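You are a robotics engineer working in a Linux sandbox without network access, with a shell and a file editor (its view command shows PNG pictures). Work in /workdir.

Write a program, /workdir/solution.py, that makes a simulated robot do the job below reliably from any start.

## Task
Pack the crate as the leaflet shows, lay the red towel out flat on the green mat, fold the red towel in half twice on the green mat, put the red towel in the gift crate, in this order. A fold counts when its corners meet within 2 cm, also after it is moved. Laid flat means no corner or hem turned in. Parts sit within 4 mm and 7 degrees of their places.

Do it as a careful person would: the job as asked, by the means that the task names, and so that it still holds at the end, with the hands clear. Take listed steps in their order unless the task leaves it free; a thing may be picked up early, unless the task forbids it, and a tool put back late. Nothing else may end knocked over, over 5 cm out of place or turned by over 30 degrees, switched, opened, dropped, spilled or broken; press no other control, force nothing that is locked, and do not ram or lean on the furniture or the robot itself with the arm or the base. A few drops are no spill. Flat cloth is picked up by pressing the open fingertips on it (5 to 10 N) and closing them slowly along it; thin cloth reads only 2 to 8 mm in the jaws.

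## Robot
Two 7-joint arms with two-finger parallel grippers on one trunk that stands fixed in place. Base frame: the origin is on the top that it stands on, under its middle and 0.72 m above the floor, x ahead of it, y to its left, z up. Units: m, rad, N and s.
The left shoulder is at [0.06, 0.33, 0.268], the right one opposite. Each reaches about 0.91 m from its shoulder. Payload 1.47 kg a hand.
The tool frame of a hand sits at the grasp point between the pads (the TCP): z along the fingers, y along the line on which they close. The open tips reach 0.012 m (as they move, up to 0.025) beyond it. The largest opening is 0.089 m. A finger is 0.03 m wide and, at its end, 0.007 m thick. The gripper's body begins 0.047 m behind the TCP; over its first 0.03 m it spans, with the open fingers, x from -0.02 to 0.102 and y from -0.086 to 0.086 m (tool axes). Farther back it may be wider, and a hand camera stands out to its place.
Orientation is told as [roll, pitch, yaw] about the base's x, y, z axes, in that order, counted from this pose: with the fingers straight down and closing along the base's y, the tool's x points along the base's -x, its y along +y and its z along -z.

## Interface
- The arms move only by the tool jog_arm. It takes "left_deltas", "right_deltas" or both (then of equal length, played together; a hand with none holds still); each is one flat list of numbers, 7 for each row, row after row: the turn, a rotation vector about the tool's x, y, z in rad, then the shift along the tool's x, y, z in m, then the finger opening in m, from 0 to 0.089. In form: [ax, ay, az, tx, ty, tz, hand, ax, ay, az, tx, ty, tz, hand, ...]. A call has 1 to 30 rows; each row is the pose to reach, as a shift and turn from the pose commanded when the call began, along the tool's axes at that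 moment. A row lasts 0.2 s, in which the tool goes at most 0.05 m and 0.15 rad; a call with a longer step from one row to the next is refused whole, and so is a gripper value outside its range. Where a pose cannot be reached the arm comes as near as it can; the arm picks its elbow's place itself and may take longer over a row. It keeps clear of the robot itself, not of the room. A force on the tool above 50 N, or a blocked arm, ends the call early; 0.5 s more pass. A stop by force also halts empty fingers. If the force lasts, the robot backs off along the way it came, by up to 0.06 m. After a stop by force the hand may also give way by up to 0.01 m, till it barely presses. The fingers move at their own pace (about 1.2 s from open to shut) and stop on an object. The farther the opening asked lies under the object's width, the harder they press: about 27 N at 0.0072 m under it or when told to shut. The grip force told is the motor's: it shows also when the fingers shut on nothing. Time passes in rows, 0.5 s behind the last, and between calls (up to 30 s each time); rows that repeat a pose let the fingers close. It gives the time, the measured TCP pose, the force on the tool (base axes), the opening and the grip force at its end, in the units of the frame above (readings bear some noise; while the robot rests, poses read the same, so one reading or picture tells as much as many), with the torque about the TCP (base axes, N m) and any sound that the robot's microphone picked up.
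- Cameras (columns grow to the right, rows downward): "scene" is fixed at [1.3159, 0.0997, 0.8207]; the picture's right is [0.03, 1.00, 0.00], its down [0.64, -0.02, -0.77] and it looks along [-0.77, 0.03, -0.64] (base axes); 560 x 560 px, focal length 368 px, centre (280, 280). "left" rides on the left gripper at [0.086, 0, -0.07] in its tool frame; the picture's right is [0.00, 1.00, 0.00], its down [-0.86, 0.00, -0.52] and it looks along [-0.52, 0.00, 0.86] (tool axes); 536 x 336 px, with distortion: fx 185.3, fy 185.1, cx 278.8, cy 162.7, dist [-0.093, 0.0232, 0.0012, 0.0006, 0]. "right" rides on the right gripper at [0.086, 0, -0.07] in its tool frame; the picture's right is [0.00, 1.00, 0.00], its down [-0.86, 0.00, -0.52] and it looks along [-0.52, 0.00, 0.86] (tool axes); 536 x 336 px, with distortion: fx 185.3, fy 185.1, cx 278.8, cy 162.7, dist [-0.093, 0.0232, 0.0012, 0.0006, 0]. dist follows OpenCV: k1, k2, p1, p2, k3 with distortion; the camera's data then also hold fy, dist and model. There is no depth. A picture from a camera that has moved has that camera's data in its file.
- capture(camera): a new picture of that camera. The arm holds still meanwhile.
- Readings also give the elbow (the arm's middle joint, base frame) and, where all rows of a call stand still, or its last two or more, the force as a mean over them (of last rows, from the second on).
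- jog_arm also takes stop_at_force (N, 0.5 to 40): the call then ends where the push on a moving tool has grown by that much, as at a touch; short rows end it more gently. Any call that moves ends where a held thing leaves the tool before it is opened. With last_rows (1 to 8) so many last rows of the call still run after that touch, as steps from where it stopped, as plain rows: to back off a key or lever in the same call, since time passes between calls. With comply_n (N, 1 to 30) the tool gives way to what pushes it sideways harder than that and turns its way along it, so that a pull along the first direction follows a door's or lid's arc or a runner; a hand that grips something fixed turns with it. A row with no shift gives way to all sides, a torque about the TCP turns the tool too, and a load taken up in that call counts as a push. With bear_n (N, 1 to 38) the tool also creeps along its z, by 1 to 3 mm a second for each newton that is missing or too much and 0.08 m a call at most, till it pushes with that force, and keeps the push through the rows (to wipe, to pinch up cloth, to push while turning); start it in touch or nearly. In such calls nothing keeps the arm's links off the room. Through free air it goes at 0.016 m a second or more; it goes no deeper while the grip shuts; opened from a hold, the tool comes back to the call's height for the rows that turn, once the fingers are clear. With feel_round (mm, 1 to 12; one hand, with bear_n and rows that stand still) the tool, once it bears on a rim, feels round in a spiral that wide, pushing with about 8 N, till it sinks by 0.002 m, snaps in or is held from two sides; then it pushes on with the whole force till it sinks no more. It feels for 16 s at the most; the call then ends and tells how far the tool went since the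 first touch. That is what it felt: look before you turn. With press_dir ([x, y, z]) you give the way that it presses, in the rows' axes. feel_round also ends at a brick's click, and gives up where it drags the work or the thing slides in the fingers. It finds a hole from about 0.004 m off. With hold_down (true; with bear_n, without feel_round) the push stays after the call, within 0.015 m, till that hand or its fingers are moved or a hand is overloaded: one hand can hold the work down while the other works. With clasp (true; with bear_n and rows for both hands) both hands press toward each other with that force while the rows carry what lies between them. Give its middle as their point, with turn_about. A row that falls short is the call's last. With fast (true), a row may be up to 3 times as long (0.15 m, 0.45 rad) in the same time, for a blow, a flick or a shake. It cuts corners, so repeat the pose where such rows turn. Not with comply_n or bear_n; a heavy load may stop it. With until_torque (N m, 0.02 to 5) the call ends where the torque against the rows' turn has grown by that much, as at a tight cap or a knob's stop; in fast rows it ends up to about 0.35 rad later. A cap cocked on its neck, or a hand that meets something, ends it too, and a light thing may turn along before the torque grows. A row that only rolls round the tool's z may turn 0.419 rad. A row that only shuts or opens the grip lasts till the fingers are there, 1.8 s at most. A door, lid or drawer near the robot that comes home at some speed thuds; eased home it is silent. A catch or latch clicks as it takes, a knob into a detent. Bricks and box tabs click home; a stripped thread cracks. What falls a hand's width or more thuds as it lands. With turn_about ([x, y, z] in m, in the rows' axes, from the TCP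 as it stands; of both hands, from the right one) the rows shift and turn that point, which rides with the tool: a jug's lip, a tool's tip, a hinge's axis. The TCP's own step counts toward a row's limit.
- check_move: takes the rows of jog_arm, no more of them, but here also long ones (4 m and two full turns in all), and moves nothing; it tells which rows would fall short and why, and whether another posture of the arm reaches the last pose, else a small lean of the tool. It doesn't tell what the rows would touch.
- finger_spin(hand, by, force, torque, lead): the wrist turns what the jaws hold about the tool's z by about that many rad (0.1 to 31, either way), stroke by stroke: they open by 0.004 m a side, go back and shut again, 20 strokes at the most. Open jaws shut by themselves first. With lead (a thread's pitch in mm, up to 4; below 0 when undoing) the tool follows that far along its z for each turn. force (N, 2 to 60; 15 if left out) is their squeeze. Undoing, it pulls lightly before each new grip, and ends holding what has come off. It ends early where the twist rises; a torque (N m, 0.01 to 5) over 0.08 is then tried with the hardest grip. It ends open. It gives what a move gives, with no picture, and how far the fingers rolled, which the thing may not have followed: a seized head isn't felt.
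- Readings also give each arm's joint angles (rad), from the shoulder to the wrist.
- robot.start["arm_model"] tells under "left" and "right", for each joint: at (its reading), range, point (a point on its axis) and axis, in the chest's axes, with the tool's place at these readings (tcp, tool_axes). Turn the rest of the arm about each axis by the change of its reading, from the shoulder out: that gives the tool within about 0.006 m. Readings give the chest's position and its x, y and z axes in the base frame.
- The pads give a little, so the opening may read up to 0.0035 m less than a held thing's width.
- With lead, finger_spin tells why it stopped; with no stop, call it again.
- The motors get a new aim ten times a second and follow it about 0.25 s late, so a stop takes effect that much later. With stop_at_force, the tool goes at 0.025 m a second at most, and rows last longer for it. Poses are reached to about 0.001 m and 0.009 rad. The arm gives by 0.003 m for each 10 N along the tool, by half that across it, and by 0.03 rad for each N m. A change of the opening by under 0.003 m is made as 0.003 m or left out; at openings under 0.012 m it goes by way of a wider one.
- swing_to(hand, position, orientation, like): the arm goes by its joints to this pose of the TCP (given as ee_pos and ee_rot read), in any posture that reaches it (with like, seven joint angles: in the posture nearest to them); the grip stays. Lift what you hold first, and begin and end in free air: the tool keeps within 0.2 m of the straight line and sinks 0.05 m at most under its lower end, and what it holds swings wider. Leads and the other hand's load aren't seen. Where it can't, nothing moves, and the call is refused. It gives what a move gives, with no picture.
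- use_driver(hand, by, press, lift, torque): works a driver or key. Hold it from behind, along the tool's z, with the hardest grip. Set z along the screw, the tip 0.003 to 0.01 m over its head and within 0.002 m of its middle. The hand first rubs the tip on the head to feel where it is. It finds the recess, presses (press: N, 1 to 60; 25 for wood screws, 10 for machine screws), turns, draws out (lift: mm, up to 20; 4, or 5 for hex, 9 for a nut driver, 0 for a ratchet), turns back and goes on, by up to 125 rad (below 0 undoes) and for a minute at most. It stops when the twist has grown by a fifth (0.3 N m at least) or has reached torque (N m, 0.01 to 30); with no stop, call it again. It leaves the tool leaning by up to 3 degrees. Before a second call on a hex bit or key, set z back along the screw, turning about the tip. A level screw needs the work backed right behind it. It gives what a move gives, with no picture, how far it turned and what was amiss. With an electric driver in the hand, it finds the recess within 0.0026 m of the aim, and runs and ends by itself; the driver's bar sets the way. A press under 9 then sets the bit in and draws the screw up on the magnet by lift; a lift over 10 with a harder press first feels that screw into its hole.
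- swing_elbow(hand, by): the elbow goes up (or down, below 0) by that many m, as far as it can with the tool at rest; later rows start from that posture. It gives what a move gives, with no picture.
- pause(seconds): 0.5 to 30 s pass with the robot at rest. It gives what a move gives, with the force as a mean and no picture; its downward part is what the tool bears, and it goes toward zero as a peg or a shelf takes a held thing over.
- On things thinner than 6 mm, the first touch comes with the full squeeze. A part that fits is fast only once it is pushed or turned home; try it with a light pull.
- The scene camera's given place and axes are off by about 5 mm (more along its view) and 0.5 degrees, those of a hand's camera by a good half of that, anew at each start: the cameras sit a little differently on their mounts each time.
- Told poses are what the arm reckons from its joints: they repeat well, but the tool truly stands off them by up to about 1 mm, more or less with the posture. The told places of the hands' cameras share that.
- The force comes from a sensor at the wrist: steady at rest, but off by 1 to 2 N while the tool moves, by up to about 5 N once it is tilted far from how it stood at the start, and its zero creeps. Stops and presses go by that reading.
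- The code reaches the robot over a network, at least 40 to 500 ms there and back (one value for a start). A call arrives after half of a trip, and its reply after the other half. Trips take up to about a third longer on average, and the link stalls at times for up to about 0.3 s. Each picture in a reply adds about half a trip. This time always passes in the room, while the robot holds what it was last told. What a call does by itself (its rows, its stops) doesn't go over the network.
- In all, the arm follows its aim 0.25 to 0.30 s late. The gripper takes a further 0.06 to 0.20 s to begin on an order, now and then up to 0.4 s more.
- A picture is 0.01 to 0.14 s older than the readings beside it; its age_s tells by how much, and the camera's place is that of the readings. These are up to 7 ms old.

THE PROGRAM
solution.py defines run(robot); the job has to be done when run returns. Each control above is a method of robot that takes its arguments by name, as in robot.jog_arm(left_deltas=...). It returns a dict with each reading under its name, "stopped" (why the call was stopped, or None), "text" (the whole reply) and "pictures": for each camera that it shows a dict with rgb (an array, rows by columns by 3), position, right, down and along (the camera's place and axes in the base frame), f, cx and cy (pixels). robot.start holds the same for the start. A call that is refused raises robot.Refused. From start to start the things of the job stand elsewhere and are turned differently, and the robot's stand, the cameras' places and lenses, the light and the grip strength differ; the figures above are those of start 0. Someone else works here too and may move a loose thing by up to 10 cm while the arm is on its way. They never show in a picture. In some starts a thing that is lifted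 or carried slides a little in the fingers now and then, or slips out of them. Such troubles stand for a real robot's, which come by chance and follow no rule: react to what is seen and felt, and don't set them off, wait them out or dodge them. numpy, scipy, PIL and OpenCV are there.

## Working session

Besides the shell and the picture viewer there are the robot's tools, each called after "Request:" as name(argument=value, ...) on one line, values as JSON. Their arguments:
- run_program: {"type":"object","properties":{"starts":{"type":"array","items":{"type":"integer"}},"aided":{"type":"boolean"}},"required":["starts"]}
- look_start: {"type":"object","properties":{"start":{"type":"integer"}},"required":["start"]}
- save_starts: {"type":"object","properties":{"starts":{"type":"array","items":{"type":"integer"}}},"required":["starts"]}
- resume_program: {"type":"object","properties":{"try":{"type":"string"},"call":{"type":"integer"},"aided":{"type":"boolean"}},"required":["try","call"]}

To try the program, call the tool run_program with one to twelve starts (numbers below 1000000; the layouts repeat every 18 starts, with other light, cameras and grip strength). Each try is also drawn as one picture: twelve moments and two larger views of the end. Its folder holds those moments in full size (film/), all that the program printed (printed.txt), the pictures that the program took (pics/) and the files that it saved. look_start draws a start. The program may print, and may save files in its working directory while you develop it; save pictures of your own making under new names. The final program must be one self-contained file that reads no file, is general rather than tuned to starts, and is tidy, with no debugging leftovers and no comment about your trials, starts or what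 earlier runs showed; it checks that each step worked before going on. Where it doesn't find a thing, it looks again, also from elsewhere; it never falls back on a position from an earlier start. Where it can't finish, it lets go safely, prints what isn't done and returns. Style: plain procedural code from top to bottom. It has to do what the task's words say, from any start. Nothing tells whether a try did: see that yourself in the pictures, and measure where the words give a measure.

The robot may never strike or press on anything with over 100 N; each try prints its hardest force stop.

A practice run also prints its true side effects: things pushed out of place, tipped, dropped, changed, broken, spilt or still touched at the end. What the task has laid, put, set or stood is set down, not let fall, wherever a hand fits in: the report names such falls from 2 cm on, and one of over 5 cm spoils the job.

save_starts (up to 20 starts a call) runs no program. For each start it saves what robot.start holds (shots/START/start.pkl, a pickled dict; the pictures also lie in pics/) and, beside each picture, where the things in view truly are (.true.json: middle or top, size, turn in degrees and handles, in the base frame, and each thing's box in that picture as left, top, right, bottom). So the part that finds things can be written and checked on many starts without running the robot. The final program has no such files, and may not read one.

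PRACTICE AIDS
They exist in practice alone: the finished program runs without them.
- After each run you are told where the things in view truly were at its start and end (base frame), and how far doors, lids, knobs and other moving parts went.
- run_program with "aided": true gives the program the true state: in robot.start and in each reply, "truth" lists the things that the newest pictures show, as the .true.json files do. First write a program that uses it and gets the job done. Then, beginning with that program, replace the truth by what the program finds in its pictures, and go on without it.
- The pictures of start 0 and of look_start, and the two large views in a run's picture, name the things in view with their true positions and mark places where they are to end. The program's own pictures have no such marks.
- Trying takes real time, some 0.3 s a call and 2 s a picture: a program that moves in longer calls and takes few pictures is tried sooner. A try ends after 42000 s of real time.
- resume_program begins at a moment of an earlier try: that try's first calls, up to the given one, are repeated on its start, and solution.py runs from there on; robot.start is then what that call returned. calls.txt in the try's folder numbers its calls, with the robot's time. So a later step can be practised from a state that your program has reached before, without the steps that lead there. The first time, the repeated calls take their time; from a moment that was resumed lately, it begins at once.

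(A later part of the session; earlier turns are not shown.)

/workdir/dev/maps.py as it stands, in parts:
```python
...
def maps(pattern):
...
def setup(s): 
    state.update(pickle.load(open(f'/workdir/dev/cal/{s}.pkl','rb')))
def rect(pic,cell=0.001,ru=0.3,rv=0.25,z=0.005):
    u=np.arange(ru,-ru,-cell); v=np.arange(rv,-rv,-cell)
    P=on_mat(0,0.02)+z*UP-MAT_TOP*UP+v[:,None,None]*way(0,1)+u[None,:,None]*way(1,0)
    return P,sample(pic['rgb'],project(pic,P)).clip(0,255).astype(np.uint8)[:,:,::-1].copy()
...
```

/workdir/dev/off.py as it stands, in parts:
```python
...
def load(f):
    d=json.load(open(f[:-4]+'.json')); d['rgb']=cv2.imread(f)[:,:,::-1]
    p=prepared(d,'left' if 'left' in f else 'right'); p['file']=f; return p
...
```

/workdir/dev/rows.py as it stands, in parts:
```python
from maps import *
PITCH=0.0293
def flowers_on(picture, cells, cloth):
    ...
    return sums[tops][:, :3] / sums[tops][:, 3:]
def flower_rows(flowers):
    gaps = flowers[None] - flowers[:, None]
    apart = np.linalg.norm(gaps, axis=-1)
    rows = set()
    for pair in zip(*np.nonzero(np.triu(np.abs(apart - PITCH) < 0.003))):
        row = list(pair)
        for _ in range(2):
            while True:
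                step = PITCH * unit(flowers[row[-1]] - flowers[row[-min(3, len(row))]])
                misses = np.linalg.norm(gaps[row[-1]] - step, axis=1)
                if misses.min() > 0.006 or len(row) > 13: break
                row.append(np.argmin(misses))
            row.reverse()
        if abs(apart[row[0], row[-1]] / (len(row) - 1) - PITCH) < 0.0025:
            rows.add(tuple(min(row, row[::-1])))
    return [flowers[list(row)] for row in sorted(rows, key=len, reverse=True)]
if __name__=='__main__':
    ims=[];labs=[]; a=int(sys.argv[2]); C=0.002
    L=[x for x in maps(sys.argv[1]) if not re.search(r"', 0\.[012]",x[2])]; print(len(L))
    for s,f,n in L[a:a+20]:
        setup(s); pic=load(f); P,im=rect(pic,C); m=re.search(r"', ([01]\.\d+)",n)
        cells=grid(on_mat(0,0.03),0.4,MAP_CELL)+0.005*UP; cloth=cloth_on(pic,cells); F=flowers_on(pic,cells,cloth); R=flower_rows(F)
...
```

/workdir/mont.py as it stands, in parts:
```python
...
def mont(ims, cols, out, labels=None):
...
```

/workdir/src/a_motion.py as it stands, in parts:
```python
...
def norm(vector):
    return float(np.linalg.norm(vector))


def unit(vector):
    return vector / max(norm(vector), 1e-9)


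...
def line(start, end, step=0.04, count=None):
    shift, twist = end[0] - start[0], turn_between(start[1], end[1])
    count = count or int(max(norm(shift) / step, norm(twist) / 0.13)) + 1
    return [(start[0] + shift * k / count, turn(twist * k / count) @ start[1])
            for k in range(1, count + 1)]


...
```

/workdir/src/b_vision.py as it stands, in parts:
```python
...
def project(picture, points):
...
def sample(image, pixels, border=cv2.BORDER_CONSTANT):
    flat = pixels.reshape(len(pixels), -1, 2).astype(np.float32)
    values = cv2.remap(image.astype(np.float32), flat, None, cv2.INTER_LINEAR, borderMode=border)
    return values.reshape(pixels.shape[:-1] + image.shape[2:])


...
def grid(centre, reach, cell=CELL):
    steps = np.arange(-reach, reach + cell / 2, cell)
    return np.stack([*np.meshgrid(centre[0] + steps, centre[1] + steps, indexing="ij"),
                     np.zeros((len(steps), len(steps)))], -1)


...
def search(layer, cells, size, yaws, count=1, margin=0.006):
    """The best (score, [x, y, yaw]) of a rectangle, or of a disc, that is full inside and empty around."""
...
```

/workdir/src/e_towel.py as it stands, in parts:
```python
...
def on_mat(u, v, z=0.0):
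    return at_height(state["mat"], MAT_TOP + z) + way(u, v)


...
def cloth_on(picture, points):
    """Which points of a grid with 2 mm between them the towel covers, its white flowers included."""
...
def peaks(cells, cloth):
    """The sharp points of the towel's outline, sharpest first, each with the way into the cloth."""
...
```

View /workdir/viz/a.png

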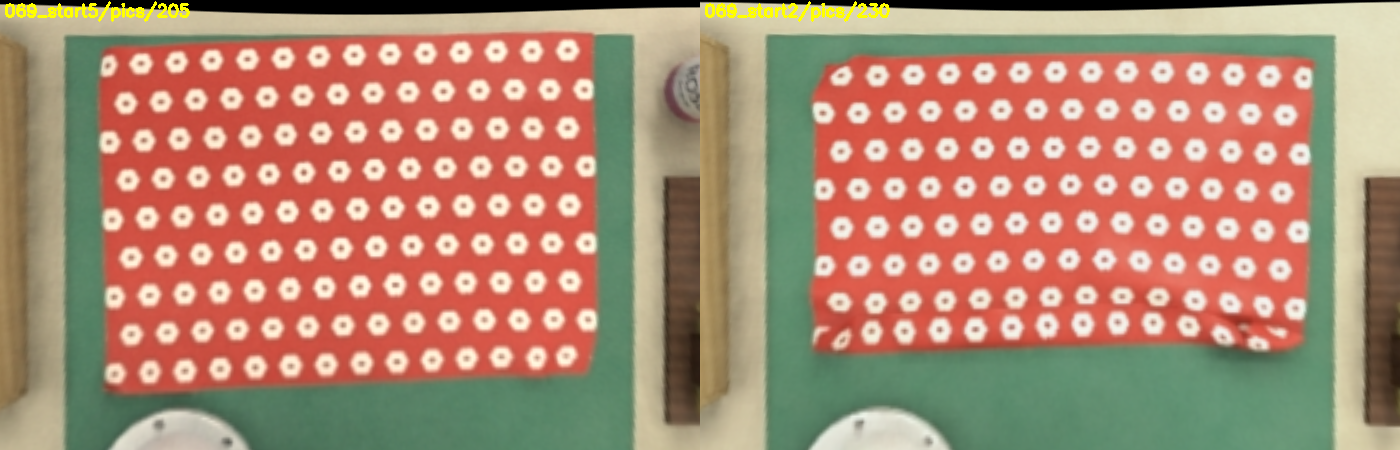

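```bash
cd /workdir/dev; python - <<'EOF'
s=open('rows.py').read()
a=s.index('def flower_rows'); b=s.index("if __name__")
new='''SPACING = 0.0306
def flower_rows(flowers):
    gaps = flowers[None] - flowers[:, None]
    apart = np.linalg.norm(gaps, axis=-1)
    slanting = np.abs(apart - np.hypot(PITCH / 2, SPACING)) < 0.0022
    sure = (np.abs(apart - PITCH) < 0.0018) & (slanting @ slanting)
    rows = set()
    for pair in zip(*np.nonzero(np.triu(sure))):
        row = list(pair)
        for _ in range(2):
            while len(row) < 14:
                ahead = unit(flowers[row[-1]] - flowers[row[-min(3, len(row))]])
                misses = np.hypot(gaps[row[-1]] @ ahead - PITCH + 0.002, gaps[row[-1]] @ np.cross(ahead, UP))
                if misses.min() > 0.0065: break
                row.append(np.argmin(misses))
            row.reverse()
        if sure[row[1:], row[:-1]].sum() > 2:
            rows.add(tuple(min(row, row[::-1])))
    return [flowers[list(row)] for row in sorted(rows, key=len, reverse=True)]
'''
s=s[:a]+new+s[b:]
s=s.replace('PITCH=0.0293','PITCH=0.0282').replace("L=[x for x in maps(sys.argv[1]) if not re.search(r\"', 0\\.[012]\",x[2])]","L=[x for x in maps(sys.argv[1]) if re.search(r\"', 0\\.[3-7]\",x[2])]").replace('L[a:a+20]','L[a:a+25]').replace('rect(pic,C)','rect(pic,C,0.3,0.22)').replace('0.25-(p','0.22-(p').replace('R[:4]','R[:3]')
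open('rows.py','w').write(s)
EOF
python rows.py '0[67][0189]_*' 0
```

```text
74
```

View /workdir/viz/a.png

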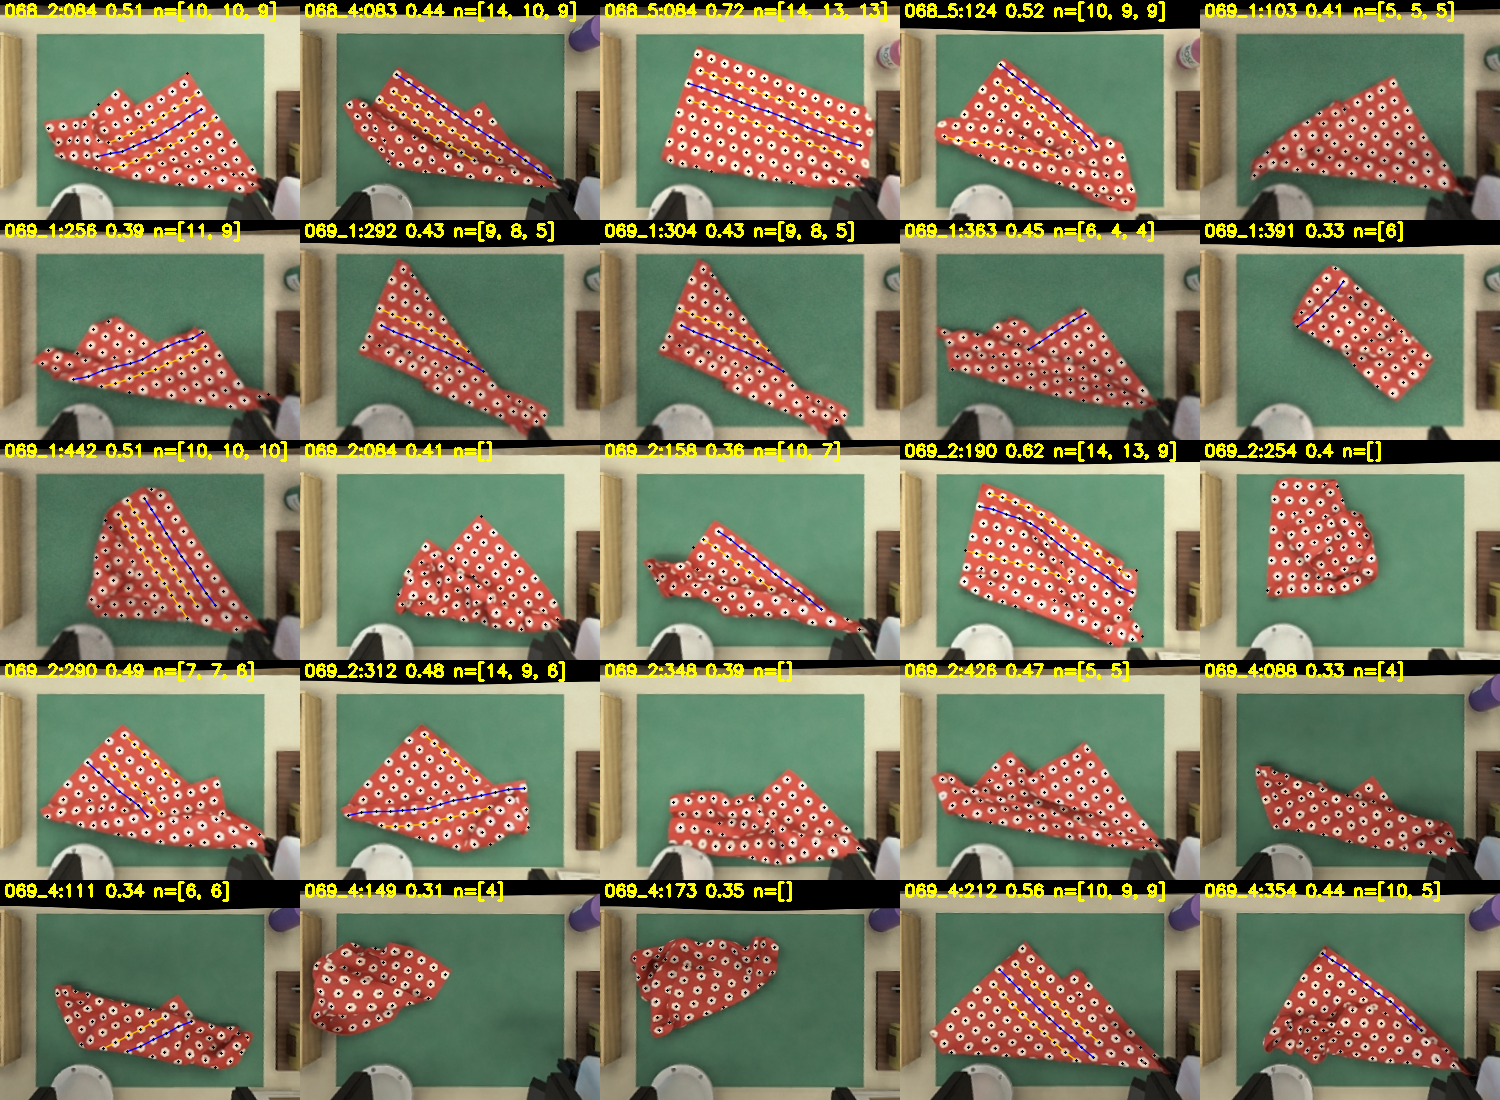

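```bash
cd /workdir/dev; cat > heaps.py <<'EOF'
from rows import *
ims=[];labs=[];C=0.0008; seen=set()
for s,f,n in maps('0[67][0189]_*'):
    if s in seen or not n: continue
    seen.add(s); setup(s); pic=load(f)
    cells=grid(on_mat(0,0.03),0.4,MAP_CELL)+0.005*UP; cloth=cloth_on(pic,cells); mid=cells[cloth].mean(0)
    u=np.arange(0.16,-0.16,-C); v=np.arange(0.13,-0.13,-C); P=mid+v[:,None,None]*way(0,1)+u[None,:,None]*way(1,0)
    im=sample(pic['rgb'],project(pic,P)).clip(0,255).astype(np.uint8)[:,:,::-1].copy()
    px=lambda p:(int(round((0.16-(p-mid)@way(1,0))/C)),int(round((0.13-(p-mid)@way(0,1))/C)))
    for c in re.findall(r'\((-?\d+),(-?\d+),(-?\d+)\)',n):
        c=np.array(c,float)/1e3; cv2.circle(im,px(M(*c)),4,(255,0,0),1); cv2.putText(im,'%d'%(c[2]*1e3),px(M(*c)+0.004*V),0,0.45,(255,0,0),1)
    for k,(t,i) in enumerate(peaks(cells,cloth)): cv2.line(im,px(t),px(t-0.015*i),(0,255,255),1); cv2.putText(im,str(k),px(t-0.02*i),0,0.45,(0,255,255),1)
    ims.append(im); labs.append(f'{s} {n[-14:]}')
mont(ims,4,'/workdir/viz/a.png',labs)
EOF
python heaps.py; cd ..; ls -la src/ ; ls *.py *.bak src/*.bak dev 2>/dev/null | head -70
```

```text
total 80
drwxr-xr-x 2 agent agent  4096 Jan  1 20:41 .
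drwxr-xr-x 9 agent agent  4096 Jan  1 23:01 ..
-rw-r--r-- 1 agent agent  9753 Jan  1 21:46 a_motion.py
-rw-r--r-- 1 agent agent 10004 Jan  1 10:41 b_vision.py
-rw-r--r-- 1 agent agent  6102 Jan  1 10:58 c_things.py
-rw-r--r-- 1 agent agent 12861 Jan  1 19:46 d_pack.py
-rw-r--r-- 1 agent agent 21117 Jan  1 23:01 e_towel.py
crop.py
lg.py
mont.py
multi.py
show.py
solution.py

dev:
__pycache__
cal
crate_fit.npy
e_towel_old.txt
e_towel_old2.txt
fit.py
h.py
heaps.py
kin.py
leaf.py
maps.py
off.py
post.py
queue.txt
rows.py
rows2.py
rows3.py
state0.pkl
t1.py
t2.py
t3.py
t4.py
t5.py
t6.py
tools.py
x.py
```

View /workdir/viz/a.png

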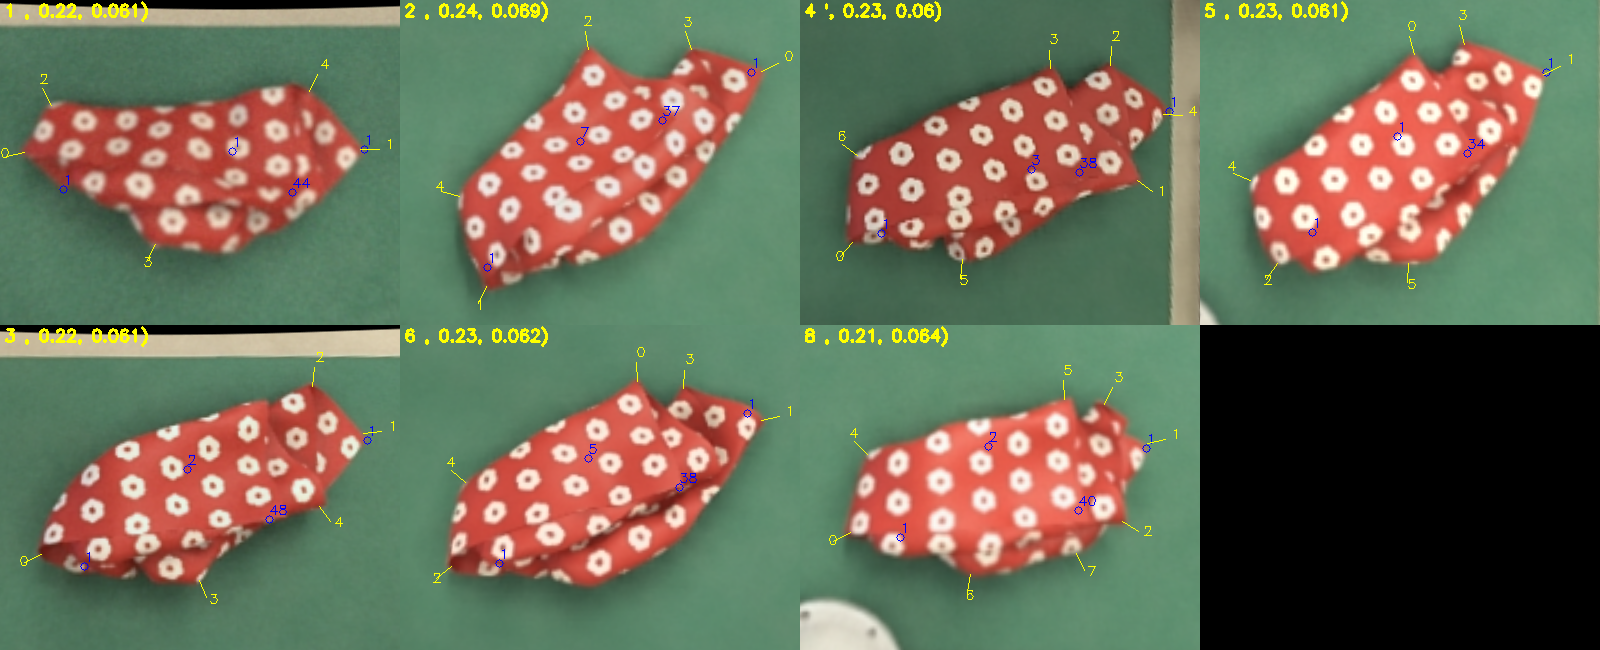

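```bash
cd /workdir; git init -q . 2>/dev/null; printf 'runs/\nshots/\nviz/\nstart*/\n__pycache__/\n' > .gitignore; git add -A >/dev/null 2>&1; git -c user.name=a -c user.email=a@b commit -qm snap 2>&1 | tail -1; grep -n "^def " dev/e_towel_old2.txt | tr '\n' ' '; sed -n '/^def gather/,/^def holds_cloth/p;/^def lowest_corner/,/^def free_hem/p' dev/e_towel_old2.txt | head -130; cat solution.py
```

```text
bash: line 513: git: command not found
8:def way(u, v): 13:def on_mat(u, v, z=0.0): 17:def disc(radius): 21:def largest_part(mask): 26:def cloth_on(picture, points): 39:def towel_map(centre): 48:def peaks(cells, cloth): 60:def frame_of(cells, cloth): 77:def tip_length(width): 82:def reaching(hand, place, facing, lean=0.0, level=False): 96:def gather(hand, middle, facing, span=SPAN, end=0.0, lean=0.0, drift=(0, 0, 0)): 124:def holds_cloth(hand): 128:def pinch(hand, middle, facing, **options): 134:def pinch_corner(hand, tip, inward, facing=None): 140:def pinch_by_hem(hand, tip, inward, hem): 147:def pinch_hem(right, left): 155:def carry(goals, step=0.03): 164:def hold_out(right, direction, length, step=0.03, level=False): 172:def tighten(longest): 184:def let_go(hands=HANDS, width=0.03): 190:def spread_ridges(outward): 205:def pointing(hand): 210:def level_hand(hand, lean=1.4): 214:def farthest_seen(picture, top): 225:def matched_point(pictures, seen): 239:def lowest_corner(top): 251:def take_lowest(): 266:def stretch_out(cells, cloth): 283:def hem_end(found, corner, shortest): 292:def take_outer_hem(): 302:def change_to_long_hem(length): 319:def lay_away(length): 329:def lay_flat(cells, cloth): 349:def draw_home(cells, cloth): def gather(hand, middle, facing, span=SPAN, end=0.0, lean=0.0, drift=(0, 0, 0)):
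    """Presses the open fingertips on the cloth to both sides of middle and closes them slowly to end.

    With drift, the way from one finger to the other, that other finger stays in place.
    """
    axes = reaching(hand, at_height(middle, 0.03), facing, lean, level=True)

    def row(width, z):
        tips = at_height(middle + (span - width) / 2 * np.array(drift), z)
        return tips - tip_length(width) * axes[:, 2], axes, width

    travel(hand, *row(span, 0.075)[:2], 0.12, span)
    descend(hand, tip_length(span) + 0.018, 3.0) or descend(hand, tip_length(span) - 0.008, 3.0, step=0.0015)
    widths = np.r_[[span] * 3, np.arange(span, max(end, 0.009), -0.005), [end] * 3]
    for _ in range(3):
        z = (aim(hand)[0] + tip_length(opening(hand)) * axes[:, 2])[2]
        if not play({hand: [row(width, z) for width in widths]}, bear_n=PRESS):
            break
        widths = widths[(widths < opening(hand) - 0.003) | (widths == end)]
    note("closed", hand, opening(hand), grip_force(hand))
    if not end and grip_force(hand) < 18:       # the table's drag has held the fingers back
        rise(hand, aim(hand)[0][2] + 0.003)
        set_fingers(hand, opening(hand) + 0.005)
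        set_fingers(hand, 0.0)
    rise(hand, aim(hand)[0][2] + 0.012)
    note("gathered", hand, mm(middle), opening(hand), grip_force(hand), corners())


def holds_cloth(hand):
def lowest_corner(top):
    """Where the lowest corner is of the towel that hangs from top, from views of the right hand."""
    ahead, aside = along(pointing("right")), along(pointing("right") + np.pi / 2)
    tip, pictures = top - 0.28 * UP, []
    for side in (0.0, -0.05, 0.05, 0.0):
        z = max(tip[2], 0.43)
        travel("right", at_height(top, z) - 0.17 * ahead + side * aside, level_hand("right"), 0.0, OPEN)
        pictures.append(look("right"))
        tip = farthest_seen(pictures[-1], top)
    return matched_point(pictures[1:], tip)


def take_lowest():
    """Takes the lowest corner of the towel that the left hand holds up; gives the length between."""
    top = pose("left")[0]
    tip = lowest_corner(top)
    note("lowest", mm(tip), norm(top - tip), corners())
    grip = tip + 0.012 * UP
    lean = np.interp(grip[2], [0.33, 0.41, 0.5], [1.1, 1.4, 1.75])     # keeps the wrist above the leaflet
    move("right", grip - 0.09 * along(pointing("right")), level_hand("right", lean))
    move("right", grip, step=0.02)
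    set_fingers("right", 0.0)
    if not holds_cloth("right"):
        raise Trouble("the hanging corner was missed")
    return norm(top - tip)


def stretch_out(cells, cloth):
    """Lifts the towel by a tip, takes the corner that then hangs lowest, and lays it down between the two."""
    middle = cells[cloth].mean(0)
    tips = [peak for peak in peaks(cells, cloth) if 0.24 < norm((peak[0] - shoulder("left"))[:2]) < 0.7]
    tip, inward = max(tips, key=lambda peak: norm(peak[0] - middle))
    pinch_corner("left", tip, inward, tip - shoulder("left"))
    travel("left", at_height(state["hanging"], 0.87), level_hand("left", 1.55), 0.5)
    state["now"] = state["robot"].pause(seconds=3.0)
    length = take_lowest() - 0.02
    hold_out(on_mat(-0.21, 0.08, 0.38), way(1, 0.5), length)
    length = tighten(length + 0.08)
    hold_out(on_mat(-0.21, 0.08, 0.24), way(1, 0.5), length)
    hold_out(on_mat(-0.21, -0.11, 0.06), way(1, 0.2), length, step=0.02)
    let_go(["left"], 0.05)
    return length


def hem_end(found, corner, shortest):
    """The far end of the hem that runs from a corner along the towel's right side."""
    ends = [peak for peak in found if shortest < norm(peak[0] - corner) < 0.41]
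    note("ends", mm(corner), [mm(tip) for tip, _ in ends])
    if not ends:
        raise Trouble("no corner of the towel lies free")
    return min(ends, key=lambda peak: unit(peak[0] - corner) @ way(1, 0))


def take_outer_hem():
    """The left hand takes the end of the outermost hem from the right hand's corner, as nothing can lie over it."""
    held = at_height(pose("right")[0], MAT_TOP)
    pinch_corner("left", *hem_end(peaks(*towel_map(on_mat(-0.03, 0.06))), held, 0.19))
    hem = at_height(aim("left")[0] - aim("right")[0], 0)
    hold_out(on_mat(-0.19, -0.1, 0.2), hem, norm(hem))
    hold_out(on_mat(-0.19, -0.04, 0.42), way(1, 0.45), norm(hem))
    return tighten(TOWEL[0] + 0.02)


def change_to_long_hem(length):
    """Drags the towel down by its short hem, toward the robot, and takes the long hem that then lies open."""
    hold_out(on_mat(-0.2, 0.15, 0.42), way(1, 0.2), length)
    hold_out(on_mat(-0.2, 0.15, 0.36), way(1, 0.2), length, step=0.02)
    hold_out(on_mat(-0.16, -0.13, 0.13), way(1, 0.45), length, step=0.02)
    hold_out(on_mat(-0.15, -0.17, 0.06), way(1, 0.7), length, step=0.02)
    let_go(["left"], 0.05)
    carry({"right": (on_mat(-0.15, -0.195, 0.032), aim("right")[1])}, 0.015)
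    let_go(["right"], 0.05)
    found = peaks(*towel_map(on_mat(-0.03, 0.04)))
    near = min((tip for tip, _ in found), key=lambda tip: norm(tip - on_mat(-0.16, -0.2)))
    length = pinch_hem(near, hem_end(found, near, 0.24)[0], way(1, 0))
    hold_out(on_mat(-0.17, -0.14, 0.32), way(0.3, 1), length)
    hold_out(on_mat(-0.17, -0.14, 0.32), way(1, 0.45), length)
    return tighten(TOWEL[0] + 0.02)


def lay_away(length):
    """Drags the towel down away from the robot, so that the hem that hung free lies clean on the near side."""
    hold_out(on_mat(-0.17, -0.14, 0.32), way(1, 0.45), length)
    hold_out(on_mat(-0.17, -0.14, 0.24), way(1, 0.45), length, step=0.02)
    hold_out(on_mat(-0.17, 0.04, 0.1), way(1, 0.4), length, step=0.02)
    hold_out(on_mat(-0.17, 0.04, 0.055), way(1, 0.35), length, step=0.02)
    let_go(width=0.05)
    stand_by("right")


def lay_flat(cells, cloth):
    """Takes the near long hem and drags the towel flat on the mat without turning it over."""
    found = peaks(cells, cloth)
    right, left = (min(found, key=lambda peak: peak[0] @ way(side, 1.2)) for side in (1, -1.6))
    note("hem", mm(right[0]), mm(left[0]), norm(left[0] - right[0]))
    if abs(norm(left[0] - right[0]) - TOWEL[0]) > 0.07:
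        raise Trouble("no long hem of the towel lies free")
    length = pinch_hem(right, left)
    hold_out(on_mat(-0.175, 0.05, 0.33), way(1, 0.1), length)
    length = tighten(TOWEL[0])
    shot()
import sys; sys.path.insert(0,'/workdir')
from dev.h import *
@guarded
def run(robot):
    r=bare(robot)
    m=lay_out(); f=frame_of(*m); note('FLAT',mm(f[0]),f[2],corners())
```

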